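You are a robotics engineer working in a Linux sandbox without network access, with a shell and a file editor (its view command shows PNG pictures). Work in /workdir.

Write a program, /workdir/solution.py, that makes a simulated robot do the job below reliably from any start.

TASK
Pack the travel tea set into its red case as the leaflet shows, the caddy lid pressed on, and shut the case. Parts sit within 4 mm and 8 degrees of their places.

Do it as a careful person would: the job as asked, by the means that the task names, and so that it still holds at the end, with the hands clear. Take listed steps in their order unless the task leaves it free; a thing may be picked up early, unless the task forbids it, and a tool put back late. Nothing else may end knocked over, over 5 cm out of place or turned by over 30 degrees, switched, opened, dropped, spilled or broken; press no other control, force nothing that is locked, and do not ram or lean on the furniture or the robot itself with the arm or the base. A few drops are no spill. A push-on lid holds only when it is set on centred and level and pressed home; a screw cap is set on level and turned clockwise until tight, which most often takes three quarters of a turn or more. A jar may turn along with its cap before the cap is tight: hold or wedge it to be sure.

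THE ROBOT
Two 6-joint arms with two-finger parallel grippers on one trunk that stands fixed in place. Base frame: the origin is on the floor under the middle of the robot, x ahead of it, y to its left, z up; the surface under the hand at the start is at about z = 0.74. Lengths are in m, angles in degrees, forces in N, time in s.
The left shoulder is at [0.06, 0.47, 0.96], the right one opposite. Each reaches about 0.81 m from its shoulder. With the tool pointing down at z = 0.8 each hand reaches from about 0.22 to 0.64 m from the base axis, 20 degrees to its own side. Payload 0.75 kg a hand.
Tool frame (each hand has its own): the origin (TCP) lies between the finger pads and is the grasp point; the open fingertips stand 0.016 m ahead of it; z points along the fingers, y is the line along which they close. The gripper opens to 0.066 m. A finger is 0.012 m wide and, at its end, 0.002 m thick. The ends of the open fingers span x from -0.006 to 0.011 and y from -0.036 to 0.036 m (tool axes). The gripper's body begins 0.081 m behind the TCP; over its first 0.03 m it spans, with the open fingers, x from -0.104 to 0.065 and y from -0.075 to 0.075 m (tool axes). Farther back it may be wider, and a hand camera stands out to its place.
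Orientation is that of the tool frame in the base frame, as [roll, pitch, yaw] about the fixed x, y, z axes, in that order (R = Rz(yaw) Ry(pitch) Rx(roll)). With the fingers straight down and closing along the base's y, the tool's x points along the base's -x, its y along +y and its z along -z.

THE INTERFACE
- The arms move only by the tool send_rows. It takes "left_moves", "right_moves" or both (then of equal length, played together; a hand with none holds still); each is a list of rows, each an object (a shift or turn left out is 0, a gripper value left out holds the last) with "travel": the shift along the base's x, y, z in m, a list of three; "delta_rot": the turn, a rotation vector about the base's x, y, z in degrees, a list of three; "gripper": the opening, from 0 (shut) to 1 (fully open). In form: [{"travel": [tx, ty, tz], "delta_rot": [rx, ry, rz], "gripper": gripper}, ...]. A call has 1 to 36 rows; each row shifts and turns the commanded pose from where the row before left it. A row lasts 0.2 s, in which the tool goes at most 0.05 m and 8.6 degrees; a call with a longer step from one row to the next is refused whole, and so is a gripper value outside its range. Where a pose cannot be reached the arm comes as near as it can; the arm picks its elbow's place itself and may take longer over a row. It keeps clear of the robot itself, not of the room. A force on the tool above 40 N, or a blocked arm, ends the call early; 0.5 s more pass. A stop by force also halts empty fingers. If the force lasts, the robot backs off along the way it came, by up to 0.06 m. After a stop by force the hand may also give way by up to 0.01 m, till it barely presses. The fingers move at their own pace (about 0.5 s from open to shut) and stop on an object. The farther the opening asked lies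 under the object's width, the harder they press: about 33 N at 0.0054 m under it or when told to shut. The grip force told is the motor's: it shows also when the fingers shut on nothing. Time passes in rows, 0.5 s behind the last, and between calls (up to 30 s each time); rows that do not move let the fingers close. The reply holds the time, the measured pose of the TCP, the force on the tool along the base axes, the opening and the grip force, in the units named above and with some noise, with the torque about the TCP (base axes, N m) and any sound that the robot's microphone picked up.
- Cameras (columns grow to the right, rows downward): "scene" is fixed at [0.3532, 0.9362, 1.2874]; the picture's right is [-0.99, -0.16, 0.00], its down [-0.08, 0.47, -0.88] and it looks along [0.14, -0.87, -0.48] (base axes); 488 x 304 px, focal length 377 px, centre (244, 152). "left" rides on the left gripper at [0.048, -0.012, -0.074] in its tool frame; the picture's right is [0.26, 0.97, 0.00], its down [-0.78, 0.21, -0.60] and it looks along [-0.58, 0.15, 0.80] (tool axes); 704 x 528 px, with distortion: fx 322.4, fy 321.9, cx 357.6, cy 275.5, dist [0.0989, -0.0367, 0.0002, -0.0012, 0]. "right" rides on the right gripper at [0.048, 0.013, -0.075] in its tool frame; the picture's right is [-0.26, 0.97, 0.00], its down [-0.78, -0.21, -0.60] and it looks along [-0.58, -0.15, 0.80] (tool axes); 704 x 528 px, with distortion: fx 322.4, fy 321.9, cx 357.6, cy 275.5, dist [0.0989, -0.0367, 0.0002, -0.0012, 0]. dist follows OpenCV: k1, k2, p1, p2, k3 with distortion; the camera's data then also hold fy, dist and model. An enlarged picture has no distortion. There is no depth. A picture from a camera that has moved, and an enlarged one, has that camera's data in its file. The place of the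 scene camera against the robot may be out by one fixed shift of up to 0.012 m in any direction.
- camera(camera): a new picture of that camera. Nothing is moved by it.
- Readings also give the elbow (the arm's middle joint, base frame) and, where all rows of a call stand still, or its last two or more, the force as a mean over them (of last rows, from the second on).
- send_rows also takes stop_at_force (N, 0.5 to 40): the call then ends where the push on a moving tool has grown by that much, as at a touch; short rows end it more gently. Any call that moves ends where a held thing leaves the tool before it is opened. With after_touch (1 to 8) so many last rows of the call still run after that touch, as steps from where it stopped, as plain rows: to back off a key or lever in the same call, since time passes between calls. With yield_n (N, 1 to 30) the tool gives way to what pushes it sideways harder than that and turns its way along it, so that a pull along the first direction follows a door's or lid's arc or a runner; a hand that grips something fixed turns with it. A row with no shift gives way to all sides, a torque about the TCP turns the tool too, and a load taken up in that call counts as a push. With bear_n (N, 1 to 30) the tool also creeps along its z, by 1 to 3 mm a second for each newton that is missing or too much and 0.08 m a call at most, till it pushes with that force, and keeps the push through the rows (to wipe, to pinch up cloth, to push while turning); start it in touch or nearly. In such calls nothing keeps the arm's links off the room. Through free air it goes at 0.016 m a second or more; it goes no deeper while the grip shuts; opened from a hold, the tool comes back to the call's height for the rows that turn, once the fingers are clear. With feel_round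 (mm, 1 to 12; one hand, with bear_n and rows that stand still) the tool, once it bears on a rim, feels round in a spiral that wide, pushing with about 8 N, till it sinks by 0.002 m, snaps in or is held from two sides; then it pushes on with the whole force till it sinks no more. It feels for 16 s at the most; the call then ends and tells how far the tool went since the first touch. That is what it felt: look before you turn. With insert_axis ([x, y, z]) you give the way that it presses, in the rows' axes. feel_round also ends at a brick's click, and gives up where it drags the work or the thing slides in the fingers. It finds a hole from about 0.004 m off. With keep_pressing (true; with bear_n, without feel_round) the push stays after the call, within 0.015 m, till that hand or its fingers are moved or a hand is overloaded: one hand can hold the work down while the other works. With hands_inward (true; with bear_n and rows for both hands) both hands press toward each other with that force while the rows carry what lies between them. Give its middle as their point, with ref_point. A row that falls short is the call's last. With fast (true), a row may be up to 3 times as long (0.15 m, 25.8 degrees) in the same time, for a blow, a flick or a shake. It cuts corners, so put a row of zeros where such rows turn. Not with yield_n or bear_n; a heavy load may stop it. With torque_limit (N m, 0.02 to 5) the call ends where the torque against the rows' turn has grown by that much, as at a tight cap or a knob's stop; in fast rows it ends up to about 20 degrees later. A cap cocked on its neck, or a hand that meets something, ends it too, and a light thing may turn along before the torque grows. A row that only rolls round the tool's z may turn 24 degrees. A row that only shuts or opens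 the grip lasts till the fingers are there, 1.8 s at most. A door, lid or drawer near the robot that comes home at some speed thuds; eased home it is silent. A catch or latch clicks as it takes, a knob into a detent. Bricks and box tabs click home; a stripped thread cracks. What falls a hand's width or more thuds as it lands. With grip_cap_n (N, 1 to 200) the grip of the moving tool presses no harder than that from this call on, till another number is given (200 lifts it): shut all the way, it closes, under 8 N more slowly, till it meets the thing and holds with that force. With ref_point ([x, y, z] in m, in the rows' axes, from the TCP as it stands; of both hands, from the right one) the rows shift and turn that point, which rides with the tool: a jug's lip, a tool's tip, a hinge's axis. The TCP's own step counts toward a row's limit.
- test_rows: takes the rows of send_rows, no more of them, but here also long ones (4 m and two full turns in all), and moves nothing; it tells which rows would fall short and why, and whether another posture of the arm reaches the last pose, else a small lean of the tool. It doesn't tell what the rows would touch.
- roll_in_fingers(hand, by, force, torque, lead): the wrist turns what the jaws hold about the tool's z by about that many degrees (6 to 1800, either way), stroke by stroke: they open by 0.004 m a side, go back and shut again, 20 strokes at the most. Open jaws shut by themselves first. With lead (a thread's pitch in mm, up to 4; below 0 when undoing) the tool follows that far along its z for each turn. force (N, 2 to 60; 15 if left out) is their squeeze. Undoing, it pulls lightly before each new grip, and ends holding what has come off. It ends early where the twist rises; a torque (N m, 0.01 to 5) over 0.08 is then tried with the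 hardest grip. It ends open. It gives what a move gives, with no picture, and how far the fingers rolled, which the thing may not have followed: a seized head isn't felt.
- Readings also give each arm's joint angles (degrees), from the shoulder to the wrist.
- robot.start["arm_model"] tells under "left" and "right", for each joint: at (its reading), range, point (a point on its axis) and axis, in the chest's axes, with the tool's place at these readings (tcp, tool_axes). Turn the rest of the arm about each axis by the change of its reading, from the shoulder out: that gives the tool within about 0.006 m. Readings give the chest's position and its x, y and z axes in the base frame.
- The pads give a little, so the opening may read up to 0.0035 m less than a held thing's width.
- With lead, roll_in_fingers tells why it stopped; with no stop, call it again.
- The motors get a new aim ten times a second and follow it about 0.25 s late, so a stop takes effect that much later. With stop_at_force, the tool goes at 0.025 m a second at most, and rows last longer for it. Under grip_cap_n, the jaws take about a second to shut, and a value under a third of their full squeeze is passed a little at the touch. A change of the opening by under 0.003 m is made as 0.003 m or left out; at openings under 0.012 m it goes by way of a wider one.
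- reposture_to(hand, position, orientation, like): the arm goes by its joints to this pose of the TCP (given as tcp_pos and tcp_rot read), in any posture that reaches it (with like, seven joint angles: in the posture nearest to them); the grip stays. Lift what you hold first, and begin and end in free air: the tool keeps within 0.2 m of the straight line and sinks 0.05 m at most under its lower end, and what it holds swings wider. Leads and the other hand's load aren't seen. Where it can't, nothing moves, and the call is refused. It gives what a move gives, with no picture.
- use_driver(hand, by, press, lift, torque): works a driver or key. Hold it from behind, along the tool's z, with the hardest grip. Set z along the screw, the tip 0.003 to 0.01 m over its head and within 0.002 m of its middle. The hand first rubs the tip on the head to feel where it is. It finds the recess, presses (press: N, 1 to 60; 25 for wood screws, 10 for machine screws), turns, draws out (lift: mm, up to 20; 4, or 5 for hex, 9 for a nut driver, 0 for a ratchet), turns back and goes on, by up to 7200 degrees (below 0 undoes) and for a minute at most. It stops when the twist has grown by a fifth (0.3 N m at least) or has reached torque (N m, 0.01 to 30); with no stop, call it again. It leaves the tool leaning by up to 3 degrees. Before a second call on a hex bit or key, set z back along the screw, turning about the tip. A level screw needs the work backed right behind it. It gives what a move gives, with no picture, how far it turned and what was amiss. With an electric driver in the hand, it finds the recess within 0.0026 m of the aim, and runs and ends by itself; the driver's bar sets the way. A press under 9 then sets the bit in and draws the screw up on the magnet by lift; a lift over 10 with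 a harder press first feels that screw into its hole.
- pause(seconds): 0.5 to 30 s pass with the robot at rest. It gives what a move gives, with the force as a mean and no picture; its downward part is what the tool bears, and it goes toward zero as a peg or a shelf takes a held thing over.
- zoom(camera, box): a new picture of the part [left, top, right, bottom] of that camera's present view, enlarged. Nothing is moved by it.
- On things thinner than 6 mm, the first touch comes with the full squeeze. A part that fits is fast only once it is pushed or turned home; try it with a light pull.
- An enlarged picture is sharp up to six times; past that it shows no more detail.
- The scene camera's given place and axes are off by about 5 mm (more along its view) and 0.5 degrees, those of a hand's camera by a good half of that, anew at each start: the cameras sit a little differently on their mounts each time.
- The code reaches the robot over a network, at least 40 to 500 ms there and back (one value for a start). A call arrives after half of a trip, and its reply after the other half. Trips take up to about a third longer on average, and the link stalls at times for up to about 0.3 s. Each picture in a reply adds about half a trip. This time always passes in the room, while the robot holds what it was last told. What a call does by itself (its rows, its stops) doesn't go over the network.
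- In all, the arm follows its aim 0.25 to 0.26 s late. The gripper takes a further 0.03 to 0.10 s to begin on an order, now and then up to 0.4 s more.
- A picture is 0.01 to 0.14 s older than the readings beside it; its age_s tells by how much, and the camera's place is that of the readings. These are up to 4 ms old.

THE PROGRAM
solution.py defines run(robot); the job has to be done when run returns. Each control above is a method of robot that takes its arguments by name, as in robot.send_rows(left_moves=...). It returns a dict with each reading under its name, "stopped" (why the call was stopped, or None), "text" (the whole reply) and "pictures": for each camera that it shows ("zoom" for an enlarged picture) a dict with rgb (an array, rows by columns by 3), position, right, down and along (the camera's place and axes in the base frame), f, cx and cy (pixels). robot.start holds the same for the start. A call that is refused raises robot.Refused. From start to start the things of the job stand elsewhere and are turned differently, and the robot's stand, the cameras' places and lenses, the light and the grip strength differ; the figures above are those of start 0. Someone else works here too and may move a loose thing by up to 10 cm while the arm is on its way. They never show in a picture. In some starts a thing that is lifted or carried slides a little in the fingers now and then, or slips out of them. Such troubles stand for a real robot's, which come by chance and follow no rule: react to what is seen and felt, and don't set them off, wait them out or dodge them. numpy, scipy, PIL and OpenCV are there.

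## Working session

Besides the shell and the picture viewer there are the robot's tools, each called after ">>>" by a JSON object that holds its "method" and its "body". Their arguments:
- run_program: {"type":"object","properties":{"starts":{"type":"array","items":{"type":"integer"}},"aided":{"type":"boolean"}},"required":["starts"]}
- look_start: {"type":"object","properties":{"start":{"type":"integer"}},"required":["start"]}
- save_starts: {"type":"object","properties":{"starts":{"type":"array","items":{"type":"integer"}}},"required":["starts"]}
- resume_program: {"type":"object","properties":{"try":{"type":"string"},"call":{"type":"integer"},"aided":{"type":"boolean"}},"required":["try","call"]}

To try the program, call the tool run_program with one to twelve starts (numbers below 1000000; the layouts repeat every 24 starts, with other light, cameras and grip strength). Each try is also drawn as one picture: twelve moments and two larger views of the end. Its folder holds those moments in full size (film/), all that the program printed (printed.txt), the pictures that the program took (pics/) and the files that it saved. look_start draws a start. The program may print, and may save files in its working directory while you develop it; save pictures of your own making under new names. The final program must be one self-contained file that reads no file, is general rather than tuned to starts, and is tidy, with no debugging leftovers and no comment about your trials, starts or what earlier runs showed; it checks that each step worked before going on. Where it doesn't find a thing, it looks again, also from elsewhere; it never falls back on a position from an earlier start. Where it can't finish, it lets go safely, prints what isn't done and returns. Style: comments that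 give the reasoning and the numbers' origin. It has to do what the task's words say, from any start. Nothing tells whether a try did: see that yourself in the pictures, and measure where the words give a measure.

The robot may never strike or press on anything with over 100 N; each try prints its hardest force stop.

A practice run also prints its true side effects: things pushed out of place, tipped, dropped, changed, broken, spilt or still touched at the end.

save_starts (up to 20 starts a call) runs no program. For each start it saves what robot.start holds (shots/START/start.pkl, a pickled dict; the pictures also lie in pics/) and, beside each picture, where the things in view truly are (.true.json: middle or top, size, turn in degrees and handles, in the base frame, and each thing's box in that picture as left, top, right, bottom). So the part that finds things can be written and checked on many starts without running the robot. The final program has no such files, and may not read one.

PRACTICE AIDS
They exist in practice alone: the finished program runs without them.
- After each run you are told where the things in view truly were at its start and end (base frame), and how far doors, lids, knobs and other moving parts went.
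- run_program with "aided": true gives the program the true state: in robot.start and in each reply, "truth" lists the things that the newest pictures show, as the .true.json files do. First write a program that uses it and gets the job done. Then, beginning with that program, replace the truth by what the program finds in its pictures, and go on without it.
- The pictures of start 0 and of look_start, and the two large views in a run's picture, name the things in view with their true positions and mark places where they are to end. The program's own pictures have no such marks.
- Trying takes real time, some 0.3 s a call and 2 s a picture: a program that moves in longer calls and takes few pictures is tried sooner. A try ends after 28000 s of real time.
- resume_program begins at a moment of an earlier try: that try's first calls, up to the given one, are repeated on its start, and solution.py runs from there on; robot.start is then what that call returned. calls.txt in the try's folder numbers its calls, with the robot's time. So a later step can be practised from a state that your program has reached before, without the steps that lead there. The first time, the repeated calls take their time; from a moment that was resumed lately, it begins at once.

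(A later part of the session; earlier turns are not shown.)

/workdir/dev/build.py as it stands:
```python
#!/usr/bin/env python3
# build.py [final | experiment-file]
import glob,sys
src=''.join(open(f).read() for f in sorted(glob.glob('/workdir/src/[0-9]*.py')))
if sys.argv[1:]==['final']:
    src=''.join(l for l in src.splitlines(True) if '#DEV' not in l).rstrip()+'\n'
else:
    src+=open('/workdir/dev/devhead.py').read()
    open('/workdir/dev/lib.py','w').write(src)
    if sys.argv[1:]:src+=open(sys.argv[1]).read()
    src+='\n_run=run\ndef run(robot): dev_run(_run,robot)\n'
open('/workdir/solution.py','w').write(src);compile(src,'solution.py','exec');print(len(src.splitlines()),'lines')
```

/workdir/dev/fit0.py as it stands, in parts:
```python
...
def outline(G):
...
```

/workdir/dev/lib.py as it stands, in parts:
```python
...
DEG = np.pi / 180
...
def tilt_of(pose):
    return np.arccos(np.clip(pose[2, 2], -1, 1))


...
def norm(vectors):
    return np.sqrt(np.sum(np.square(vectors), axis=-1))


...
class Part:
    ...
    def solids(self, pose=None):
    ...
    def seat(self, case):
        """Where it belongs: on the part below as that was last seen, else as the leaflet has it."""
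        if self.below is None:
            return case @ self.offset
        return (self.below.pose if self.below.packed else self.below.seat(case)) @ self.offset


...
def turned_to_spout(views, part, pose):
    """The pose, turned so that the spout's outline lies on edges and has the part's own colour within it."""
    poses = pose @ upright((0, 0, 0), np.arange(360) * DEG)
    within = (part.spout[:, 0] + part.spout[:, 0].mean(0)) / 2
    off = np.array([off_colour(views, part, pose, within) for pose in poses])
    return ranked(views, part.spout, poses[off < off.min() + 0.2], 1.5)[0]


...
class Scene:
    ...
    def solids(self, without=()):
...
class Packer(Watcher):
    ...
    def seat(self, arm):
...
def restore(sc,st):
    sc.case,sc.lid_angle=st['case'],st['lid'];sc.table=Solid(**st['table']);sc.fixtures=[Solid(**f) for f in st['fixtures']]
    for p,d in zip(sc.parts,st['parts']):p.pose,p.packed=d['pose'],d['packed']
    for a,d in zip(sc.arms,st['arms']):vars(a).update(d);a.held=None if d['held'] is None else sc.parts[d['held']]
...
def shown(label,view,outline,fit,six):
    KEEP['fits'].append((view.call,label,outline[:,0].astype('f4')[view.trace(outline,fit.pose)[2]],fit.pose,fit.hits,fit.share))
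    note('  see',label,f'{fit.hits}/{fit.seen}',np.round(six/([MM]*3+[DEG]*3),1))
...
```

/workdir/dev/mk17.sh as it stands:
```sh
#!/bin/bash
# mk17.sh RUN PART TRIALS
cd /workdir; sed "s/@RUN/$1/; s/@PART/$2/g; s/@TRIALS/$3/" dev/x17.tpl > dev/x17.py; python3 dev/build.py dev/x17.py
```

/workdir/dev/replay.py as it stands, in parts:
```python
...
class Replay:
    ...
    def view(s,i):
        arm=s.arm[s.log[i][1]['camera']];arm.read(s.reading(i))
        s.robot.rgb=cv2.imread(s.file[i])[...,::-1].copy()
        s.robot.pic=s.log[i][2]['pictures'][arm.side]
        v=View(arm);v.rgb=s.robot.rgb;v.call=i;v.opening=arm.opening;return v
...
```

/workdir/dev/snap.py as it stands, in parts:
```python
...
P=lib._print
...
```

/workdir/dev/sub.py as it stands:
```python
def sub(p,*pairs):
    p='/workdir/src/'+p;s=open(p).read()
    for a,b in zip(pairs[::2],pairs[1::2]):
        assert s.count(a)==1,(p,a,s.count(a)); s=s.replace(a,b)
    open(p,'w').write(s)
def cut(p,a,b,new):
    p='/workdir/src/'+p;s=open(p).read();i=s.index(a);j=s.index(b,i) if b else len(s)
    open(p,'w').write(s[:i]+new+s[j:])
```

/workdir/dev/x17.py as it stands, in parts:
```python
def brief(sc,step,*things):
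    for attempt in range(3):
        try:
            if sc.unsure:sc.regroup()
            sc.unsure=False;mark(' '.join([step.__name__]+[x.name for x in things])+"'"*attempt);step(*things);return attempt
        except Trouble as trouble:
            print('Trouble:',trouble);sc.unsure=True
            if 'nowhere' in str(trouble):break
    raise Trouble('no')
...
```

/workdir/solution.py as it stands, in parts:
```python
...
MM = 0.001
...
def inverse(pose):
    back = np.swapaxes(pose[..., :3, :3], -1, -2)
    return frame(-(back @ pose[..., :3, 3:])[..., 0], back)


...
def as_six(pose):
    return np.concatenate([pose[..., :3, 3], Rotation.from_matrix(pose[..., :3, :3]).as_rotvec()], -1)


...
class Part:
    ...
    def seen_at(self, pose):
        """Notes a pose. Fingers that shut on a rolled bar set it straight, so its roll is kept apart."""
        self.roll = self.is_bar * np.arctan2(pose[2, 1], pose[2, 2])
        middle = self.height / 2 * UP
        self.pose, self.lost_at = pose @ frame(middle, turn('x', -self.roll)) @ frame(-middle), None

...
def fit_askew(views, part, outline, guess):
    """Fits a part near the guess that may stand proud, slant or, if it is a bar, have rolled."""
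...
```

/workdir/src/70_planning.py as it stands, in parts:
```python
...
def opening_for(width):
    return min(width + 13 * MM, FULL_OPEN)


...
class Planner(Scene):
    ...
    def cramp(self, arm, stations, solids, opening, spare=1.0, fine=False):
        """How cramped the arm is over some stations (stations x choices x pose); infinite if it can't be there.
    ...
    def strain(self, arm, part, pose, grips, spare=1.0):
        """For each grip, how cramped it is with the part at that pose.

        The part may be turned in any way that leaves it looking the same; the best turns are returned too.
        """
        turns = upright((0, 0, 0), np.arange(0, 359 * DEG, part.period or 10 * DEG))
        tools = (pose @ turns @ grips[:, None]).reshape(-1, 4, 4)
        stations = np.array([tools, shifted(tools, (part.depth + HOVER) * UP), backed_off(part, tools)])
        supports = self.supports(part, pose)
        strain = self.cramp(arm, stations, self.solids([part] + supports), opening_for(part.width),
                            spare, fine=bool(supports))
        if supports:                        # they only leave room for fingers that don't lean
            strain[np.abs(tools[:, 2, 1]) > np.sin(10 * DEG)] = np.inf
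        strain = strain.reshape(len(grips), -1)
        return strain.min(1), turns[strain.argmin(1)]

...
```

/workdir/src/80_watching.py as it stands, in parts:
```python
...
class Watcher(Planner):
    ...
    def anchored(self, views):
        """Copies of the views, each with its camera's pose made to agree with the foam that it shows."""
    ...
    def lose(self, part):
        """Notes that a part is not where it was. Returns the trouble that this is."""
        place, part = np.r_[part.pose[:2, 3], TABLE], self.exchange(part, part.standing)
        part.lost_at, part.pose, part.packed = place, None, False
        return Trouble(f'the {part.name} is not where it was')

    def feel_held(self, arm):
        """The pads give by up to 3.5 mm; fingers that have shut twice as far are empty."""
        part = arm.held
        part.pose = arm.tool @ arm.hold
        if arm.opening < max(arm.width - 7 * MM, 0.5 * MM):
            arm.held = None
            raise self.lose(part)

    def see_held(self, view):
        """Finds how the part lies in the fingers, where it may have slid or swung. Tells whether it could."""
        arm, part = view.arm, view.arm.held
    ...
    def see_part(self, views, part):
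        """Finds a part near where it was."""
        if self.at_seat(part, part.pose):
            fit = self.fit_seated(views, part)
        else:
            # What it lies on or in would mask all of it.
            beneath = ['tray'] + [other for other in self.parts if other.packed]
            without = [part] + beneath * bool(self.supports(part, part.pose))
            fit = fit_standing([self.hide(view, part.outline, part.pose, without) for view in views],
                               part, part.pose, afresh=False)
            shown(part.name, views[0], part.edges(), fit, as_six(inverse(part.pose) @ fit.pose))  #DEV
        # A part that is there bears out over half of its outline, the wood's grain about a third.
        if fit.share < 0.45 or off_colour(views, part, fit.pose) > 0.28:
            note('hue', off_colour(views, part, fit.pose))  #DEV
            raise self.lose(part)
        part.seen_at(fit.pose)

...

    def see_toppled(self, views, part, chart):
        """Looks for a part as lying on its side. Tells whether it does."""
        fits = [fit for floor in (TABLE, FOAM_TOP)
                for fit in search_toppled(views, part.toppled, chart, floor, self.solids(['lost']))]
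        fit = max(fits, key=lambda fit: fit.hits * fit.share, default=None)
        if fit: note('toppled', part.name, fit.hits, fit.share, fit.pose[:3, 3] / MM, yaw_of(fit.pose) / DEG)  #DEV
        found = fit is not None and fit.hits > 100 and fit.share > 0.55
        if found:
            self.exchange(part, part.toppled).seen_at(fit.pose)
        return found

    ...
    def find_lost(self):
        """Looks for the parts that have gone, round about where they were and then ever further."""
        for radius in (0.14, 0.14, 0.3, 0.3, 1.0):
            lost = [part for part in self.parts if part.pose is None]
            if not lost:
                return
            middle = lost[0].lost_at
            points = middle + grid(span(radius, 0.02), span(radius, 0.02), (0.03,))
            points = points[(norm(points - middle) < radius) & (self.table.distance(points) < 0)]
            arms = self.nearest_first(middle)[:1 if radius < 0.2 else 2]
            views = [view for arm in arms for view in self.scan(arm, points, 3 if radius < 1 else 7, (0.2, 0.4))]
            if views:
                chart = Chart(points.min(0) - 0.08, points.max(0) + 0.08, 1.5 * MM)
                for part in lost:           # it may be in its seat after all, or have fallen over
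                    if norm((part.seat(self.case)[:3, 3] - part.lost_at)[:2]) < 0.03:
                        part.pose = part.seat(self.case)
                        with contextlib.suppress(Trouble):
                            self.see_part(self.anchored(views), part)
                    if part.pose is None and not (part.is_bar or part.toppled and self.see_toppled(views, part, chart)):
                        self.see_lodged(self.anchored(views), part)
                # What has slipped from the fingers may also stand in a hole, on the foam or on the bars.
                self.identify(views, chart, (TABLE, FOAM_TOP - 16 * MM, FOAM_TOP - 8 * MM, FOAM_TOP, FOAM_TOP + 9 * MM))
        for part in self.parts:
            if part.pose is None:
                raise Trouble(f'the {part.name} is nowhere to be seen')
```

```bash
cd /workdir/dev && cat > /tmp/e.py <<'EOF'
from sub import *
sub('80_watching.py',
'''                    if norm((part.seat(self.case)[:3, 3] - part.lost_at)[:2]) < 0.03:
                        part.pose = part.seat(self.case)
                        with contextlib.suppress(Trouble):
                            self.see_part(self.anchored(views), part)
''','''                    if norm((part.seat(self.case)[:3, 3] - part.lost_at)[:2]) < 0.03:
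                        with contextlib.suppress(Trouble):
                            self.see_fallen_in(self.anchored(views), part)
''',
'''    def see_toppled(self, views, part, chart):
''','''    def see_fallen_in(self, views, part):
        """Finds a part that has fallen into its own seat, any way round."""
        part.pose = part.seat(self.case)
        self.see_part(views, part)
        if part.spout is not None:
            part.pose = turned_to_spout(views, part, part.pose)
        if part.is_bar:                     # it hardly shows if a bar is wedged on an edge, so it is taken to be
            part.roll = np.pi / 4

    def see_toppled(self, views, part, chart):
''')
sub('70_planning.py',
'''        strain = self.cramp(arm, stations, self.solids([part] + supports), opening_for(part.width),
                            spare, fine=bool(supports))
        if supports:                        # they only leave room for fingers that don't lean
            strain[np.abs(tools[:, 2, 1]) > np.sin(10 * DEG)] = np.inf
''','''        opening = opening_for(part.width)
        strain = self.cramp(arm, stations, self.solids([part] + supports), opening, spare, fine=bool(supports))
        if supports:                        # they leave room for level fingers; others have to keep clear of them
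            leaning = np.abs(tools[:, 2, 1]) > np.sin(10 * DEG)
            strain[leaning] = np.inf
            if leaning.any() and tilt_of(pose) > 12 * DEG:
                strain[leaning] = 2 + self.cramp(arm, stations[:, leaning], self.solids([part]), opening, spare)
''')
EOF
PYTHONPATH=. python3 /tmp/e.py; cd ..; grep -n "=====" runs/059_start130/notes.txt | head -40; dev/mk17.sh 053_start130 tongs "{'tongs':[(7,3),(-10,-4),(3,8)]}"
```

```text
1:[1] ===== drop tongs (7, 3) t 153.80 
20:[47] ===== dropped tongs (7, 3) t 244.10 
24:[61] ===== pack tongs t 269.50 
35:[84] ===== pack tongs' t 307.80 
36:[84] ===== drop scoop (-12, 5) t 307.80 
44:[101] ===== dropped scoop (-12, 5) t 344.30 
48:[114] ===== pack scoop t 362.60 
67:[161] ===== drop teapot (-6, -8) t 421.10 
74:[180] ===== dropped teapot (-6, -8) t 470.10 
77:[193] ===== pack teapot t 488.70 
78:[193] ===== drop basket (0, -8) t 488.70 
85:[210] ===== dropped basket (0, -8) t 522.40 
92:[224] ===== pack basket t 548.10 
109:[269] ===== drop basket (-8, -15) t 630.10 
117:[286] ===== dropped basket (-8, -15) t 658.60 
124:[299] ===== pack basket t 678.50 
141:[346] ===== pack teapot lid t 751.90 
159:[382] ===== drop jug (-6, -10) t 806.80 
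182:[430] ===== dropped jug (-6, -10) t 891.10 
189:[443] ===== pack jug t 909.70 
192:[447] ===== pack jug' t 945.80 
195:[451] ===== pack jug'' t 964.70 
2845 lines
```

>>> {"method": "resume_program", "body": {"try": "053_start130", "call": 75, "aided": true}}

```text
start 130: the program ran to its end; ended at 360 s after 88 calls; force stops 0; side effects: none; picture: runs/060_start130/film.png
truly, at the start (base frame, m): tea case middle [0.46, -0.11, 0.756], turned -90.0 degrees; clay teapot middle [0.334, -0.614, 0.769], turned 100.0 degrees; infuser basket middle [0.476, 0.128, 0.762], turned -157.0 degrees; teapot lid middle [0.342, -0.36, 0.752], turned 107.0 degrees; porcelain jug middle [0.359, 0.3, 0.774], turned 6.0 degrees; brass strainer middle [0.674, -0.421, 0.752], turned -5.0 degrees; small tea caddy middle [0.383, 0.114, 0.77], turned -179.0 degrees; caddy stopper middle [0.42, 0.21, 0.75], turned 178.0 degrees; small tea cup middle [0.62, 0.103, 0.758], turned -116.0 degrees; small tea cup middle [0.492, 0.304, 0.758], turned -101.0 degrees; small tea cup middle [0.471, -0.346, 0.758], turned -72.0 degrees; small tea cup middle [0.361, -0.497, 0.758], turned -67.0 degrees; bamboo tongs middle [0.635, 0.297, 0.748], turned 117.0 degrees; bamboo scoop middle [0.449, -0.522, 0.748], turned -50.0 degrees; caddy lid middle [0.562, -0.463, 0.756], turned 53.0 degrees; tea case lid middle [0.653, -0.11, 0.874], turned to 102.0 degrees (shut 0.0, open 102.0)
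truly, at the end (base frame, m): tea case middle [0.46, -0.11, 0.756], turned -90.0 degrees; clay teapot middle [0.334, -0.614, 0.769], turned 100.0 degrees; infuser basket middle [0.476, 0.128, 0.762], turned -157.0 degrees; teapot lid middle [0.342, -0.36, 0.752], turned 107.0 degrees; porcelain jug middle [0.359, 0.3, 0.774], turned 6.0 degrees; small tea caddy middle [0.383, 0.114, 0.77], turned -179.0 degrees; caddy stopper middle [0.42, 0.21, 0.75], turned 178.0 degrees; small tea cup middle [0.492, 0.304, 0.758], turned -101.0 degrees; small tea cup middle [0.471, -0.346, 0.758], turned -72.0 degrees; small tea cup middle [0.361, -0.497, 0.758], turned -67.0 degrees; bamboo tongs middle [0.457, -0.051, 0.775], turned -90.0 degrees; bamboo scoop middle [0.449, -0.522, 0.748], turned -50.0 degrees; caddy lid middle [0.562, -0.463, 0.756], turned 53.0 degrees; tea case lid middle [0.653, -0.11, 0.874], turned to 102.0 degrees (shut 0.0, open 102.0)
truly, parts that move: tea case lid turns from 0 (shut) to 102 (open) degrees: 102 at the start, 102 to 102 on the way, 102 at the end
FAILED tongs (7, 3) ([-1.0, 2.0, 4.0], 90) 48
```

```bash
cd /workdir && cp keep/solution_b.py solution.py; cut -c1-190 runs/060_start130/notes.txt | sed -n 18,70p; ls runs/060_start130 runs/060_start130/pics | head -40
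```

```text
[44]   see held 117/129 [-0.9,0.1,0.5,0.6,-0.3,-1.] 
[45] low way 29 -1.47 
[48] ===== dropped tongs (7, 3) t 246.10 
[56]   see case 319/346 [0.2,-0.1,0.1,-0.,0.,-0.] 
[62]   see tongs 192/466 [-0.5,-1.6,0.,0.,0.,-0.5] 
[62] hue 0.06 
[62] find tongs 0.44 0.49 [454.97,-51.79,770.35] 0.03 
[62] find tongs 0.42 0.47 [455.55,-51.47,767.54] 0.05 
[62] find tongs 0.42 0.44 [453.52,-52.26,775.31] 0.04 
[62] find tongs 0.41 0.48 [455.3,-51.67,768.94] 0.03 
[62] find tongs 0.39 0.40 [456.43,-52.75,760.11] 0.01 
[62] find tongs 0.39 0.46 [453.52,-52.23,774.87] 0.05 
[62] find tongs 0.39 0.41 [455.78,-51.24,765.72] 0.06 
[62] find tongs 0.36 0.37 [456.36,-50.79,760.94] 0.02 
[62] find tongs 0.34 0.48 [453.74,-51.97,772.14] 0.03 
[62] taken tongs 0.21 
[62] ===== pack tongs t 272.10 
[62] plan tongs right cost=0.62 direct=0.62 grip=[180.,10.,0.] via=None
[64]   see tongs 61/156 [-1.,-1.7,-0.,-0.,-0.,-0.4] 
[64] hue 0.10 
[64] PRINT Trouble: the tongs is not where it was 
[68]   see case 332/356 [0.1,0.,0.2,-0.,0.,0.] 
[74]   see tongs 219/492 [-1.5,1.8,0.,0.,0.,-1.1] 
[74] hue 0.04 
[74] find tongs 0.45 0.53 [454.61,-52.11,770.24] 0.06 
[74] find tongs 0.42 0.51 [455.03,-51.86,768.88] 0.05 
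[74] find tongs 0.41 0.52 [455.22,-51.63,768.3] 0.06 
[74] find tongs 0.41 0.48 [453.85,-53.16,772.72] 0.04 
[74] find tongs 0.40 0.50 [454.75,-52.03,769.74] 0.03 
[74] find tongs 0.40 0.35 [458.88,-53.33,759.44] 0.02 
[74] find tongs 0.38 0.44 [453.2,-53.42,773.74] 0.03 
[74] find tongs 0.37 0.35 [456.85,-50.75,762.25] 0.04 
[74] taken tongs 0.24 
[74] ===== pack tongs' t 313.80 
[74] plan tongs right cost=0.69 direct=0.69 grip=[180.,-0.,0.] via=None
[76]   see tongs 65/156 [-8.4,-4.,0.,0.,0.,0.] 
[76] hue 0.07 
[76] PRINT Trouble: the tongs is not where it was 
[80]   see case 316/342 [-0.1,-0.,-0.2,-0.,0.,-0.] 
[86]   see tongs 259/492 [-2.,2.1,0.,0.,0.,-0.9] 
[86] ===== pack tongs'' t 351.90 
[86] plan tongs right cost=0.79 direct=0.79 grip=[180.,20.,0.] via=None
[88]   see tongs 54/156 [-0.1,-2.,-0.,-0.,0.,-0.5] 
[88] hue 0.11 
[88] PRINT Trouble: the tongs is not where it was 
[88] real 170.22 cpu 55.43 
runs/060_start130:
calls.txt
film
film.png
log.pkl
notes.txt
pics
printed.txt
solution.py

runs/060_start130/pics:
097_right.json
097_right.png
101_left.json
101_left.png
110_left.json
110_left.png
113_left.json
113_left.png
117_left.json
117_left.png
133_left.json
133_left.png
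135_left.json
135_left.png
144_left.json
144_left.png
147_left.json
147_left.png
156_left.json
156_left.png
161_right.json
161_right.png
164_right.json
164_right.png
166_right.json
166_right.png
168_right.json
168_right.png
171_right.json
```

```bash
cd /workdir && ls runs/060_start130/pics/*.png | tail -14 | tr '\n' ' '; cat dev/snap.py | head -40; cat dev/show.py | head -30; sed -n 195,268p src/40_vision.py
```

```text
runs/060_start130/pics/164_right.png runs/060_start130/pics/166_right.png runs/060_start130/pics/168_right.png runs/060_start130/pics/171_right.png runs/060_start130/pics/175_right.png runs/060_start130/pics/177_right.png runs/060_start130/pics/179_right.png runs/060_start130/pics/182_right.png runs/060_start130/pics/185_right.png runs/060_start130/pics/189_right.png runs/060_start130/pics/191_right.png runs/060_start130/pics/193_right.png runs/060_start130/pics/195_right.png runs/060_start130/pics/198_right.png from replay import *
import sys,warnings;warnings.simplefilter('ignore')
P=lib._print
def load(run,label):
    R=Replay(run);sc=R.scene;sc.__class__=Packer;restore(sc,R.keep['snap'][label]);sc.R=R;return sc
def draw(sc,path=(),pts=()):
    im=np.full((330,560,3),255,np.uint8);px=lambda p:np.int32(np.c_[(0.65-p[:,1])*400,(0.95-p[:,0])*400])
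    def poly(s,c):cv2.polylines(im,[cv2.convexHull(px(s.corners()))],True,c,1)
    for c in path:
        for s in case_solids(c)[0:6:5]:poly(s,(200,220,255))
    for s in sc.solids()+[sc.table]:poly(s,(0,0,0))
    for p in sc.parts:
        if p.pose is not None:cv2.putText(im,p.name[:2]+p.name[-2:],tuple(px(p.pose[None,:3,3])[0]-(10,0)),0,.33,(0,0,200))
    for q in pts:cv2.circle(im,tuple(px(q[None])[0]),1,(0,160,0))
    return im
# show.py RUN cols scale call[:x0,y0,x1,y1] ...   overlays of the fits made in those pictures
from replay import *
from mont import mont
import sys
R=Replay(sys.argv[1]);ims=[];sc=float(sys.argv[3])
for a in sys.argv[4:]:
    a,*box=a.split(':');i=max(c for c in R.calls if c<int(a));im=cv2.imread(R.file[i]);im=(255*(im/255)**.6).astype(np.uint8)
    x0,y0,x1,y1=map(int,box[0].split(',')) if box else (0,0,704,528)
    im=cv2.resize(im[y0:y1,x0:x1],None,fx=sc,fy=sc,interpolation=cv2.INTER_CUBIC if sc>1 else cv2.INTER_AREA)
    restore(R.scene,R.keep['snap'][i]);v=R.view(i)
    for c,label,pts,pose,hits,share in R.keep['fits']:
        if c==i:
            for q in (v.pixels(carry(pose,pts))+.5-(x0,y0))*sc-.5:cv2.circle(im,tuple(np.int32(np.round(q))),1,(0,255,0) if label in('held','case') else (0,0,255),-1)
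    cv2.putText(im,a,(3,14),0,.5,(0,255,255));ims.append(im)
mont(ims,'/workdir/dev/m.png',int(sys.argv[2]))
                cv2.remap(view.free, pixels, None, cv2.INTER_NEAREST).astype(np.float32))

    def edges(self, views, z):
        """The views' edges at height z, added up: cosine and sine of twice their bearing, and the weight.

        Only edges that truly lie at that height fall on the same cells in all views.
        """
        total = np.zeros((3, *self.places.shape[:2]), np.float32)
        for view in views:
            colours, seen = self.draw(view, z)
            dy, dx = (cv2.Sobel(colours, -1, *order, scale=1 / 8) for order in ((1, 0), (0, 1)))
            xx, yy, xy = (cv2.transform(product, np.ones((1, 3)) / 3) for product in (dx * dx, dy * dy, dx * dy))
            height = view.eye[2, 3] - z
            far = np.hypot(norm(self.places - view.eye[:2, 3]), height)
            weight = seen * np.minimum(1, 0.25 * height / far ** 2) ** 2    # less where pixels are coarse
            total += weight * np.array([xx - yy, 2 * xy, xx + yy + 0.002]) / (xx + yy + 0.002)
        return total

    def kernel(self, outline, values=1):
        """A level outline as a kernel for correlate, which then gives a mean over its samples."""
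        half = int(np.abs(outline[:, 0, :2]).max() / self.cell) + 2
        kernel = np.zeros((2 * half + 1, 2 * half + 1))
        np.add.at(kernel, tuple((np.round(outline[:, 0, :2] / self.cell).astype(int) + half).T), values)
        return kernel / len(outline)

    def match(self, edges, outline):
        """For a level outline laid on each cell: how well the edges follow it, from -1 to 1."""
        bearing = 2 * np.arctan2(outline[:, 1, 0], -outline[:, 1, 1])
        cos, sin, weight = (correlate(layer, self.kernel(outline, values))
                            for layer, values in zip(edges, (np.cos(bearing), np.sin(bearing), 1)))
        return (cos + sin) / (weight + 0.25)

    def peaks(self, score, count):
        """The cells of the highest peaks."""
        tops = np.where(score == cv2.dilate(score, np.ones((15, 15))), score, -1)
        return list(zip(*np.unravel_index(np.argsort(-tops, None)[:count], score.shape)))


def correlate(layer, kernel):
    return cv2.filter2D(layer.astype(np.float32), -1, kernel.astype(np.float32), borderType=cv2.BORDER_CONSTANT)


# ---------------------------------------------------------------- finding the case

ANY_POSE = [0.03] * 3 + [8 * DEG] * 3       # a spread that covers an uncalibrated camera


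def foam_pattern(places):
    """1 on the bright foam, -1 in its cut-outs and on the red rim, 0 beyond the case."""
    foam = np.all(np.abs(places) < FOAM_HALF, -1)
    for hole in HOLES.values():
        foam &= norm(places - hole[:2]) > hole[2]
    for slot in SLOTS.values():
        foam &= np.any(np.abs(places - slot[:2]) > slot[2:4], -1)
    return (2.0 * foam - 1) * np.all(np.abs(places) < CASE_HALF, -1)


def search_case(view):
    """Looks for the foam all over a view. Returns the likeliest fits, the best first."""
    chart = Chart((0.1, -0.6), (1.0, 0.6), 4 * MM)
    colours, seen = chart.draw(view, FOAM_TOP)
    around = cv2.GaussianBlur(colours[..., 1] * seen, (0, 0), 7) / (cv2.GaussianBlur(seen, (0, 0), 7) + 1e-3)
    contrast = np.tanh((colours[..., 1] - around) / 0.15) * seen
    side = span(0.196, chart.cell)
    offsets = grid(side, side).reshape(len(side), len(side), 2)
    guesses = []
    for yaw in np.arange(0, 360, 5) * DEG:
        score = correlate(contrast, foam_pattern(offsets @ turn('z', yaw)[:2, :2]))
        guesses.append((score.max(), yaw, *chart.places.reshape(-1, 2)[score.argmax()]))
    fits = [Fit([view], FOAM_OUTLINE, upright((x, y, FOAM_TOP), yaw), ANY_POSE,
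                (widest, widest, 10, 8, 5, 3, 3), signed=True)
            for _, yaw, x, y in sorted(guesses, reverse=True)[:5] for widest in (10, 20)]
    return sorted(fits, key=lambda fit: -fit.hits)
```

```bash
cd /workdir/dev && python3 show.py 060_start130 2 1.3 64:150,100,600,420 88:150,100,600,420 && sed -n 95,180p ../src/40_vision.py
```

```text
        """An outline's pixels, the unit normals there, and which of its samples can be seen."""
        back = np.swapaxes(pose[..., :3, :3], -1, -2)
        points = carry(pose, outline[:, 0])
        pixels = self.pixels(points)
        along = self.pixels(points + 1e-4 * outline[:, 1] @ back) - pixels
        normals = along[..., ::-1] * [-1, 1] / (norm(along)[..., None] + 1e-12)
        faces = np.sum((self.eye[:3, 3] - points) * (outline[:, 2] @ back), -1) > 0
        return pixels, normals, faces & (sample(self.free, pixels) > 0)

    def change(self, pixels, normals, width):
        """By what share each colour changes across each pixel.

        The pixels come in rows, each of which is held against its mean brightness.
        """
        after, before = (sample(self.image, pixels + side * width * normals) for side in (1, -1))
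        return 2 * (after - before) / (np.mean(after + before, -2, keepdims=True) + 1)

    def edges_near(self, outline, pose, reach, signed):
        """Looks across the outline, up to reach pixels, for the strongest edge at each sample."""
        pixels, normals, seen = self.trace(outline, pose)
        offsets = span(reach + 0.5, 0.5)
        # Five probes side by side, over 3 mm of the edge, even out the grain.
        abreast = self.pixels(carry(pose, outline[:, 0] + span(1.4, 0.7)[:, None, None] * MM * outline[:, 1]))
        probes = abreast[:, :, None] + offsets[:, None] * normals[:, None]
        steps = strength(self.change(probes, normals[:, None], 1.0).mean(0), signed) * sample(self.free, probes[2])
        best = np.argmax(steps * (1 - 0.4 * (offsets / offsets[-1]) ** 2), 1)
        inner = np.clip(best, 1, len(offsets) - 2)
        before, peak, after = (steps[np.arange(len(best)), inner + k] for k in (-1, 0, 1))
        offset = offsets[inner] + 0.25 * np.clip((before - after) / (before - 2 * peak + after - 1e-9), -2, 2)
        found = seen & (best == inner) & (peak > 0.035)     # above the grain
        return pixels + offset[:, None] * normals, normals, found, seen


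class Fit:
    """An outline laid on the edges in some views: its pose, and how many samples bear it out.

    spread tells how far the pose may be from the guess, along and about the guess's own axes.
    """

    def __init__(self, views, outline, guess, spread, reaches=(4, 3, 2), signed=False):
        six, spread = np.zeros(6), np.array(spread, float)
        for reach in reaches:
            edges = [view.edges_near(outline, guess @ small_move(six), reach, signed) for view in views]
            for _ in range(3):              # Gauss-Newton steps in which stray edges count for little
                poses = guess @ small_move(six + np.r_[np.zeros((1, 6)), 1e-5 * np.eye(6)])
                gaps = np.concatenate([
                    np.sum((view.pixels(carry(poses, outline[found, 0])) - at[found]) * normals[found], -1)
                    for view, (at, normals, found, _) in zip(views, edges)], 1)
                slopes = (gaps[1:] - gaps[0]) / 1e-5
                weighted = slopes / (1 + (gaps[0] / (0.25 * reach)) ** 2)
                # Doubt is the pose's covariance if each sample were a pixel off.
                self.doubt = np.linalg.inv(weighted @ slopes.T + np.diag(spread ** -2))
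                six -= self.doubt @ (weighted @ gaps[0] + six / spread ** 2)
        self.pose = guess @ small_move(six)
        self.seen = sum(int(edge[3].sum()) for edge in edges)
        # An edge bears the outline out if it lies within a pixel of it, or 0.4 mm from close by.
        nearest = min(norm(view.eye[:3, 3] - self.pose[:3, 3]) for view in views)
        self.hits = int(np.sum(np.abs(gaps[0]) < max(0.9, 0.4 * MM * views[0].lens.focal[0] / nearest)))
        self.share = self.hits / max(self.seen, 1)


def ranked(views, outline, poses, width):
    """Many poses, first those in which the outline lies on the most edges, give or take width pixels."""
    total, count = np.zeros(len(poses)), np.zeros(len(poses))
    for view in views:
        for first in range(0, len(poses), 1500):
            some = slice(first, first + 1500)
            pixels, normals, seen = view.trace(outline, poses[some])
            steps = strength(view.change(pixels[..., None, :], normals[..., None, :], width), False)[..., 0]
            total[some] += np.sum(seen * steps / (steps + 0.15), 1)
            count[some] += seen.sum(1)
    return poses[np.argsort(-total / (count + 0.3 * len(outline)))]


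def locate(views, outline, poses, width, spread):
    """The best fit from any of the likeliest poses; a single start may take a rim's one side for the other."""
    fits, guesses = [], ranked(views, outline[::2], poses, width)[:200]
    while len(guesses) and len(fits) < 3 + 9 // len(views) and not (fits and fits[-1].share > 0.8):
        fits.append(Fit(views, outline, guesses[0], spread, (width + 1.5, 2.5, 2)))
        points = carry(guesses, outline[::8, 0])
        guesses = guesses[norm(points - points[0]).max(1) > 1.6 * MM]       # closer ones would end the same
    return max(fits, key=lambda fit: fit.hits)


class Chart:
    """A level patch of the room, onto which pictures are drawn as seen from straight above."""
```

View /workdir/dev/m.png

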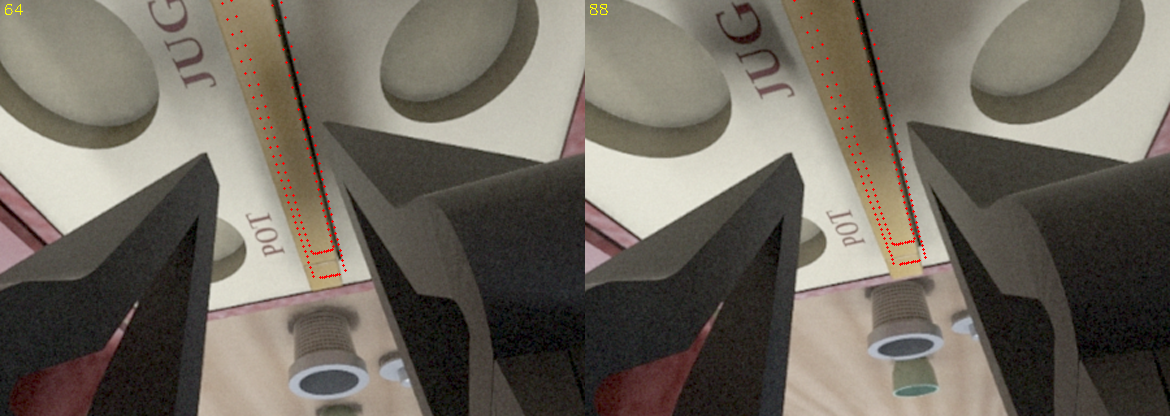

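```bash
cd /workdir/dev && cat > /tmp/e.py <<'EOF'
from sub import *
sub('80_watching.py',
'''        # A part that is there bears out over half of its outline, the wood's grain about a third.
        if fit.share < 0.45 or''','''        on_side = part.kind == 'tongs' and fit.share < 0.5
        if on_side:                         # then the gap between their arms doesn't show
            fit = fit_askew(views, part, part.outline[np.abs(part.outline[:, 0, 1]) > 7 * MM], fit.pose)
            shown(part.name, views[0], part.outline[np.abs(part.outline[:, 0, 1]) > 7 * MM], fit, as_six(inverse(part.pose) @ fit.pose))  #DEV
        # A part that is there bears out over half of its outline, the wood's grain about a third.
        if fit.share < 0.45 + 0.15 * on_side or''',
'''            raise self.lose(part)
        part.seen_at(fit.pose)
''','''            raise self.lose(part)
        part.seen_at(fit.pose)
        part.roll += on_side * np.pi / 2
''')
EOF
PYTHONPATH=. python3 /tmp/e.py; cd ..; python3 dev/build.py; cp keep/solution_b.py solution.py; cd dev; cat > t114.py <<'EOF'
from snap import *
R=Replay('060_start130');sc=R.scene;sc.__class__=Packer
for a in (62,64,74,76,88):
    i=max(c for c in R.calls if c<a);restore(sc,R.keep['snap'][i]);t=sc.parts[0]
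    if t.pose is None:t.pose=t.seat(sc.case)
    vs=[R.view(i)] if a in(64,76,88) else sc.anchored([R.view(j) for j in sorted(c for c in R.calls if c<a)[-3:]])
    P('--',a)
    try:sc.see_part(vs,t);P(np.round(as_six(inverse(t.seat(sc.case))@t.pose)/([MM]*3+[DEG]*3),1),t.roll/DEG)
    except Trouble as e:P(e)
for l in lib.NOTES[-30:]:P(l)
EOF
python3 t114.py 2>&1 | tail -40
```

```text
2805 lines
-- 62
[ 0.2 -0.5  4.6 -0.   4.5  0.2] 84.0488284093438
-- 64
[-2.6 -0.3  6.3  0.   2.1 -0.1] 83.95322431966447
-- 74
[ 0.8 -0.1  5.  -0.   2.8  0.2] 88.38962410739343
-- 76
[-4.5 -0.5  9.2 -0.   3.2  0.1] 84.7957086300844
-- 88
[-3.3 -0.5  6.3  0.   2.  -0.2] 84.36195410910558
[0]   see tongs 196/466 [-0.6,-1.7,0.,0.,0.,-0.4] 
[0]   see tongs 262/324 [0.2,-1.3,4.7,-6.,4.5,0.4] 
[0]   see tongs 61/156 [-1.,-1.7,-0.,-0.,-0.,-0.4] 
[0]   see tongs 93/114 [-2.5,-0.9,-1.,-6.1,2.,1.2] 
[0]   see tongs 220/492 [-1.6,1.8,0.,0.,0.,-1.1] 
[0]   see tongs 277/342 [0.8,-0.4,5.,-1.6,2.8,0.2] 
[0]   see tongs 65/156 [-8.4,-4.,0.,0.,0.,0.] 
[0]   see tongs 91/114 [-4.7,-0.6,2.3,-5.2,3.1,1.] 
[0]   see tongs 54/156 [-0.1,-2.,-0.,-0.,0.,-0.5] 
[0]   see tongs 95/114 [-1.3,-3.4,6.3,-5.7,1.9,0.8] 
```

```bash
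cd /workdir && sed -i 's/0.45 + 0.15 \* on_side/0.45 + 0.2 * on_side/' src/80_watching.py && sed -i 's/for attempt in range(3):/for attempt in range(5):/' dev/x17.tpl && dev/mk17.sh 053_start130 tongs "{'tongs':[(7,3),(-10,-4),(3,8),(5,14)]}"
```

```text
2850 lines
```

>>> {"method": "resume_program", "body": {"try": "053_start130", "call": 75, "aided": true}}

```text
start 130: the program ran to its end; ended at 1039 s after 526 calls; force stops 0; side effects: none; picture: runs/061_start130/film.png
truly, at the start (base frame, m): tea case middle [0.46, -0.11, 0.756], turned -90.0 degrees; clay teapot middle [0.334, -0.614, 0.769], turned 100.0 degrees; infuser basket middle [0.476, 0.128, 0.762], turned -157.0 degrees; teapot lid middle [0.342, -0.36, 0.752], turned 107.0 degrees; porcelain jug middle [0.359, 0.3, 0.774], turned 6.0 degrees; brass strainer middle [0.674, -0.421, 0.752], turned -5.0 degrees; small tea caddy middle [0.383, 0.114, 0.77], turned -179.0 degrees; caddy stopper middle [0.42, 0.21, 0.75], turned 178.0 degrees; small tea cup middle [0.62, 0.103, 0.758], turned -116.0 degrees; small tea cup middle [0.492, 0.304, 0.758], turned -101.0 degrees; small tea cup middle [0.471, -0.346, 0.758], turned -72.0 degrees; small tea cup middle [0.361, -0.497, 0.758], turned -67.0 degrees; bamboo tongs middle [0.635, 0.297, 0.748], turned 117.0 degrees; bamboo scoop middle [0.449, -0.522, 0.748], turned -50.0 degrees; caddy lid middle [0.562, -0.463, 0.756], turned 53.0 degrees; tea case lid middle [0.653, -0.11, 0.874], turned to 102.0 degrees (shut 0.0, open 102.0)
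truly, at the end (base frame, m): tea case middle [0.464, -0.117, 0.756], turned -89.0 degrees; clay teapot middle [0.334, -0.614, 0.769], turned 100.0 degrees; infuser basket middle [0.476, 0.128, 0.762], turned -157.0 degrees; teapot lid middle [0.342, -0.36, 0.752], turned 107.0 degrees; porcelain jug middle [0.359, 0.3, 0.774], turned 6.0 degrees; small tea caddy middle [0.383, 0.114, 0.77], turned -179.0 degrees; caddy stopper middle [0.42, 0.21, 0.75], turned 178.0 degrees; small tea cup middle [0.492, 0.304, 0.758], turned -101.0 degrees; small tea cup middle [0.471, -0.346, 0.758], turned -72.0 degrees; small tea cup middle [0.361, -0.497, 0.758], turned -67.0 degrees; bamboo tongs middle [0.46, -0.058, 0.771], turned -89.0 degrees; bamboo scoop middle [0.449, -0.522, 0.748], turned -50.0 degrees; caddy lid middle [0.562, -0.463, 0.756], turned 53.0 degrees; tea case lid middle [0.657, -0.115, 0.874], turned to 102.0 degrees (shut 0.0, open 102.0)
truly, parts that move: tea case lid turns from 0 (shut) to 102 (open) degrees: 102 at the start, 102 to 102 on the way, 102 at the end
ok tongs (7, 3) ([0.0, 3.0, 3.0], 62) troubles 4 ([-1.0, 2.0, -0.0], 0) 49
ok tongs (-10, -4) ([5.0, -3.0, 6.0], 27) troubles 1 ([1.0, 1.0, 0.0], 0) 250
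ok tongs (3, 8) ([-9.0, 4.0, 7.0], 0) troubles 0 ([-0.0, 2.0, -0.0], 0) 350
ok tongs (5, 14) ([-14.0, 2.0, 4.0], 3) troubles 1 ([-2.0, 1.0, 0.0], 0) 428
```

```bash
cd /workdir; cp keep/solution_b.py solution.py; cut -c1-150 runs/061_start130/notes.txt | sed -n 20,175p | grep -v "find tongs\|see case"
```

```text
[49] ===== dropped tongs (7, 3) t 245.50 
[63]   see tongs 230/484 [-0.5,4.2,0.,-0.,0.,0.9] 
[63]   see tongs 300/489 [-0.3,-0.2,2.1,-21.,0.7,1.4] 
[63] ===== pack tongs t 270.90 
[63] plan tongs right cost=0.63 direct=0.63 grip=[180.,10.,0.] via=None
[65]   see tongs 56/156 [-5.9,3.3,0.,0.,0.,0.8] 
[65]   see tongs 92/156 [-5.7,6.2,7.8,2.1,-5.1,0.5] 
[71]     low 6 -2.2,0.7,17.7 -1.2,1.5,18.1 0.1,2.7,12.5 1.6,2.2,7.8 1.5,2.1,2.9 -0.5,0.1,-1.7 
[73]   see tongs 69/156 [-8.6,6.8,0.,0.,0.,1.1] 
[73]   see tongs 95/114 [-6.9,-5.3,-7.7,-17.1,4.4,1.4] 
[74] opening 6.00 width 16.00 
[76] PRINT Trouble: the tongs is not where it was 
[86]   see tongs 225/473 [-0.6,-2.4,0.,0.,0.,0.5] 
[86]   see tongs 274/486 [-0.7,4.7,2.6,28.5,0.6,0.3] 
[86] ===== pack tongs' t 309.40 
[86] plan tongs right cost=0.70 direct=0.70 grip=[180.,-0.,0.] via=None
[88]   see tongs 66/156 [2.1,0.6,0.,0.,0.,1.9] 
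[88]   see tongs 144/164 [-0.4,8.8,4.8,40.,1.2,2.] 
[88]   see basket 120/138 [-0.2,0.4,-0.8,0.,-0.,-0.8] 
[94]     low 6 1.9,-0.4,17.3 3.2,1.7,17.1 1.9,0.7,10.9 2.5,1.7,8.4 1.0,0.6,1.8 0.2,-0.2,-0.9 
[96]   see tongs 77/161 [0.2,8.6,0.,-0.,0.,2.4] 
[96]   see tongs 142/164 [-3.2,8.9,4.1,39.3,0.2,2.2] 
[97] opening 21.10 width 16.00 
[99]   see held 81/196 [3.1,0.4,-9.7,-5.8,-15.9,-1.] 
[99] low way 38 -1.55 
[107]     low 5 0.3,-0.2,9.4 0.2,-0.3,9.1 -0.3,-0.3,4.5 -1.4,-0.6,0.7 -0.9,-0.3,-0.8 
[110]     low 4 -0.9,-0.3,4.2 -0.4,0.2,2.5 -0.1,0.3,2.0 1.1,0.6,1.9 
[113] PRINT Trouble: the tongs is not where it was 
[124] taken tongs 0.32 
[124] ===== pack tongs'' t 379.20 
[124] plan tongs right cost=1.18 direct=1.18 grip=[180.,-0.,0.] via=None
[126]   see tongs 72/156 [0.5,0.1,2.7,0.,0.,-0.1] 
[126]   see tongs 62/68 [2.4,0.1,3.5,0.4,-2.5,-0.4] 
[126]   see scoop 64/68 [0.7,-0.1,0.,-0.,0.,-0.] 
[131]     low 5 -1.6,-0.2,16.2 -0.9,-0.1,12.7 -0.6,-0.2,5.5 0.3,0.1,0.8 1.0,0.3,-0.0 
[133]   see tongs 71/156 [-2.,-0.3,1.6,0.,0.,-0.1] 
[133]   see tongs 63/114 [0.8,4.7,2.,19.5,-1.8,-0.2] 
[133] hue 0.16 
[133] PRINT Trouble: the tongs is not where it was 
[143] taken tongs 0.26 
[143] ===== pack tongs''' t 439.10 
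[143] plan tongs right cost=1.78 direct=1.78 grip=[180.,-0.,0.] via=None
[145]   see tongs 90/156 [0.2,-0.,1.5,0.,0.,-0.1] 
[145]   see scoop 69/72 [0.1,0.2,0.3,0.,-0.,0.] 
[151]     low 6 -0.7,-0.1,16.4 0.4,0.1,13.6 2.8,1.0,6.8 3.7,1.1,2.6 3.0,0.9,0.6 1.4,0.6,-1.2 
[153]   see tongs 88/156 [-0.3,-0.1,-0.3,-0.,0.,-0.] 
[154] opening 14.90 width 16.00 
[156]   see held 73/132 [-0.2,0.5,0.2,-0.1,-0.2,0.6] 
[156] low way 35 -1.00 
[166]     low 7 0.5,1.0,9.0 1.1,0.9,9.6 1.7,1.0,9.6 1.3,0.4,6.1 0.8,0.3,2.6 0.6,0.0,0.9 0.5,0.2,-0.1 
[169]     low 4 0.5,0.2,4.9 0.5,0.0,3.8 0.7,-0.1,3.6 0.9,-0.3,3.4 
[172] PRINT Trouble: the tongs is not where it was 
[182] taken tongs 0.31 
[182] ===== pack tongs'''' t 533.60 
[182] plan tongs right cost=0.79 direct=0.79 grip=[180.,20.,0.] via=None
[184]   see tongs 133/156 [0.4,-0.1,0.3,-0.,0.,0.1] 
[191]     low 7 -0.9,1.2,16.8 0.2,1.3,16.3 0.5,1.5,9.7 1.5,0.3,4.7 2.0,-0.0,0.8 2.8,-0.3,0.5 1.6,-0.6,-0.9 
[193]   see tongs 139/156 [-0.,0.1,-0.1,-0.,0.,-0.1] 
[194] opening 14.90 width 16.00 
[196]   see held 112/122 [-2.1,0.6,1.2,-1.1,-0.2,0.8] 
[196] low way 47 -1.99 
[199]   see held 100/120 [-2.4,0.,0.4,0.7,3.2,-0.6] 
[199]   leeway 25.95 
[206]     low 7 0.4,-0.0,4.6 0.4,0.3,4.8 1.3,1.6,5.3 2.4,2.4,5.5 1.2,1.6,2.6 0.9,1.3,0.9 -0.2,0.3,-1.4 
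[209]     low 4 -0.2,0.3,4.1 -0.7,0.3,3.4 0.1,-0.4,2.2 -0.1,-0.5,-0.1 
[216]     low 8 0.2,4.5,-0.2 -1.7,3.7,-2.5 -1.9,3.7,-2.6 -1.9,3.2,-2.9 -1.9,2.0,-3.1 -2.0,1.5,-2.9 -1.9,-0.5,-3.1 
[225]     low 10 -0.5,-2.3,2.9 0.1,-1.8,0.6 0.7,-1.4,0.5 0.9,-1.3,0.5 1.6,-0.7,0.6 2.8,-0.2,0.5 3.8,0.3,0.4 
[234]   see tongs 366/476 [0.1,1.1,0.1,0.,0.,0.1] 
[234] above tongs 0.28 0.08 -89.40 [-90.] 
[234] ===== drop tongs (-10, -4) t 617.80 
[236]   see tongs 131/156 [-0.3,1.3,0.,-0.,-0.,0.1] 
[242]     low 6 -1.2,0.2,17.7 0.2,1.3,18.0 2.2,3.3,15.4 1.2,2.3,8.1 0.2,1.3,2.8 -0.1,1.1,0.2 
[244]   see tongs 127/156 [-0.3,1.2,0.,0.,0.,0.2] 
[245] opening 14.90 width 16.00 
[247]   see held 115/123 [0.2,0.5,-0.,-0.5,-0.1,0.3] 
[247] low way 2 -1.25 
[250] ===== dropped tongs (-10, -4) t 640.50 
[263]   see tongs 183/492 [1.5,-0.5,-0.,-0.,-0.,0.4] 
[263]   see tongs 218/342 [5.4,0.6,6.6,44.7,1.8,-4.4] 
[263] hue 0.18 
[263] taken tongs 0.19 
[263] ===== pack tongs t 659.10 
[263] plan tongs right cost=0.62 direct=0.62 grip=[180.,10.,0.] via=None
[265]   see tongs 82/156 [5.6,-9.,0.,0.,-0.,-3.8] 
[265]   see tongs 120/164 [5.,-8.5,10.,-30.9,-4.5,-6.] 
[271]     low 6 0.0,-0.2,18.1 1.0,0.9,18.0 2.5,2.4,14.5 1.6,1.3,8.0 0.8,0.5,1.4 0.2,-0.2,0.0 
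[273]   see tongs 61/156 [5.9,-8.7,0.,0.,0.,-3.6] 
[273]   see tongs 140/164 [6.5,-8.2,9.2,-29.3,-3.3,-5.5] 
[274] opening 5.50 width 16.00 
[276] PRINT Trouble: the tongs is not where it was 
```

```bash
cd /workdir && dev/mk17.sh 053_start130 jug "{'jug':[(-6,-10),(-10,-4)],'stopper':[(4,3),(-9,6)]}"
```

```text
2850 lines
```

>>> {"method": "resume_program", "body": {"try": "053_start130", "call": 337, "aided": true}}

```text
start 130: the program ran to its end; ended at 1416 s after 437 calls; force stops 0; side effects: none; picture: runs/062_start130/film.png
truly, at the start (base frame, m): tea case middle [0.46, -0.11, 0.756], turned -90.0 degrees; clay teapot middle [0.334, -0.614, 0.769], turned 100.0 degrees; infuser basket middle [0.476, 0.128, 0.762], turned -157.0 degrees; teapot lid middle [0.342, -0.36, 0.752], turned 107.0 degrees; porcelain jug middle [0.359, 0.3, 0.774], turned 6.0 degrees; brass strainer middle [0.674, -0.421, 0.752], turned -5.0 degrees; small tea caddy middle [0.383, 0.114, 0.77], turned -179.0 degrees; caddy stopper middle [0.42, 0.21, 0.75], turned 178.0 degrees; small tea cup middle [0.62, 0.103, 0.758], turned -116.0 degrees; small tea cup middle [0.492, 0.304, 0.758], turned -101.0 degrees; small tea cup middle [0.471, -0.346, 0.758], turned -72.0 degrees; small tea cup middle [0.361, -0.497, 0.758], turned -67.0 degrees; bamboo tongs middle [0.635, 0.297, 0.748], turned 117.0 degrees; bamboo scoop middle [0.449, -0.522, 0.748], turned -50.0 degrees; caddy lid middle [0.562, -0.463, 0.756], turned 53.0 degrees; tea case lid middle [0.653, -0.11, 0.874], turned to 102.0 degrees (shut 0.0, open 102.0)
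truly, at the end (base frame, m): tea case middle [0.457, -0.11, 0.756], turned -89.0 degrees; clay teapot middle [0.507, -0.012, 0.783], turned -88.0 degrees; infuser basket middle [0.514, -0.011, 0.798], turned -132.0 degrees; teapot lid middle [0.514, -0.011, 0.826], turned 65.0 degrees; porcelain jug middle [0.51, -0.103, 0.787], turned -89.0 degrees; brass strainer middle [0.515, -0.102, 0.818], turned 33.0 degrees; small tea caddy middle [0.516, -0.193, 0.784], turned -168.0 degrees; caddy stopper middle [0.511, -0.194, 0.812], turned 78.0 degrees; small tea cup middle [0.62, 0.103, 0.758], turned -116.0 degrees; small tea cup middle [0.492, 0.304, 0.758], turned -101.0 degrees; small tea cup middle [0.471, -0.346, 0.758], turned -72.0 degrees; small tea cup middle [0.361, -0.497, 0.758], turned -67.0 degrees; bamboo tongs middle [0.453, -0.052, 0.771], turned -89.0 degrees; bamboo scoop middle [0.457, -0.201, 0.771], turned 91.0 degrees; caddy lid middle [0.562, -0.463, 0.756], turned 53.0 degrees; tea case lid middle [0.651, -0.107, 0.874], turned to 102.0 degrees (shut 0.0, open 102.0)
truly, parts that move: tea case lid turns from 0 (shut) to 102 (open) degrees: 102 at the start, 102 to 102 on the way, 102 at the end
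ok jug (-6, -10) ([-6.0, -3.0, 8.0], 36) troubles 0 ([0.0, -5.0, 0.0], 0) 48
ok jug (-10, -4) ([-4.0, 2.0, 10.0], 35) troubles 0 ([0.0, -4.0, -0.0], 0) 153
FAILED stopper (4, 3) ([-6.0, -2.0, -5.0], 180) 362
```

```bash
cd /workdir && python3 dev/build.py final && awk 'length>120{print FILENAME": "FNR": "length}' solution.py; grep -n "DEV\|note(\|shown(\|mark(\|truth\|open(" solution.py; python3 -m pyflakes solution.py 2>&1 | head; cp solution.py /tmp/solution_c.py; cp keep/solution_b.py solution.py; sed -n 1,40p /tmp/solution_c.py
```

```text
2698 lines
python3.13: No module named pyflakes
"""Packs the travel tea set into its case in the leaflet's order and shuts the case.

The arms' readings are several degrees off, while the seats leave about 1 mm of
play. So each arm first calibrates itself on the case's foam, whose cut-outs make
a good target. Parts are found by their colour and their rims, and each is seen
again just before it is gripped, in the fingers above its seat, and once released.

Lengths are in m and angles in radians. A pose is a 4 x 4 matrix in the base frame.
"""
import contextlib
import copy
import functools

import cv2
import numpy as np
from scipy.optimize import least_squares
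from scipy.sparse.csgraph import dijkstra
from scipy.spatial import cKDTree
from scipy.spatial.transform import Rotation

MM = 0.001
DEG = np.pi / 180
TABLE = 0.74
UP = np.array([0.0, 0.0, 1.0])


class Trouble(Exception):
    """A step did not work; the caller looks again and decides how to go on."""


# ---------------------------------------------------------------- poses

def turn(axis, angle):
    """Rotation matrices about the axis 'x', 'y' or 'z', for one angle or many."""
    angle = np.asarray(angle, float)
    k = 'xyz'.index(axis)
    i, j = (k + 1) % 3, (k + 2) % 3
    matrix = np.zeros(angle.shape + (3, 3))
    matrix[..., k, k] = 1
    matrix[..., i, i] = matrix[..., j, j] = np.cos(angle)
```

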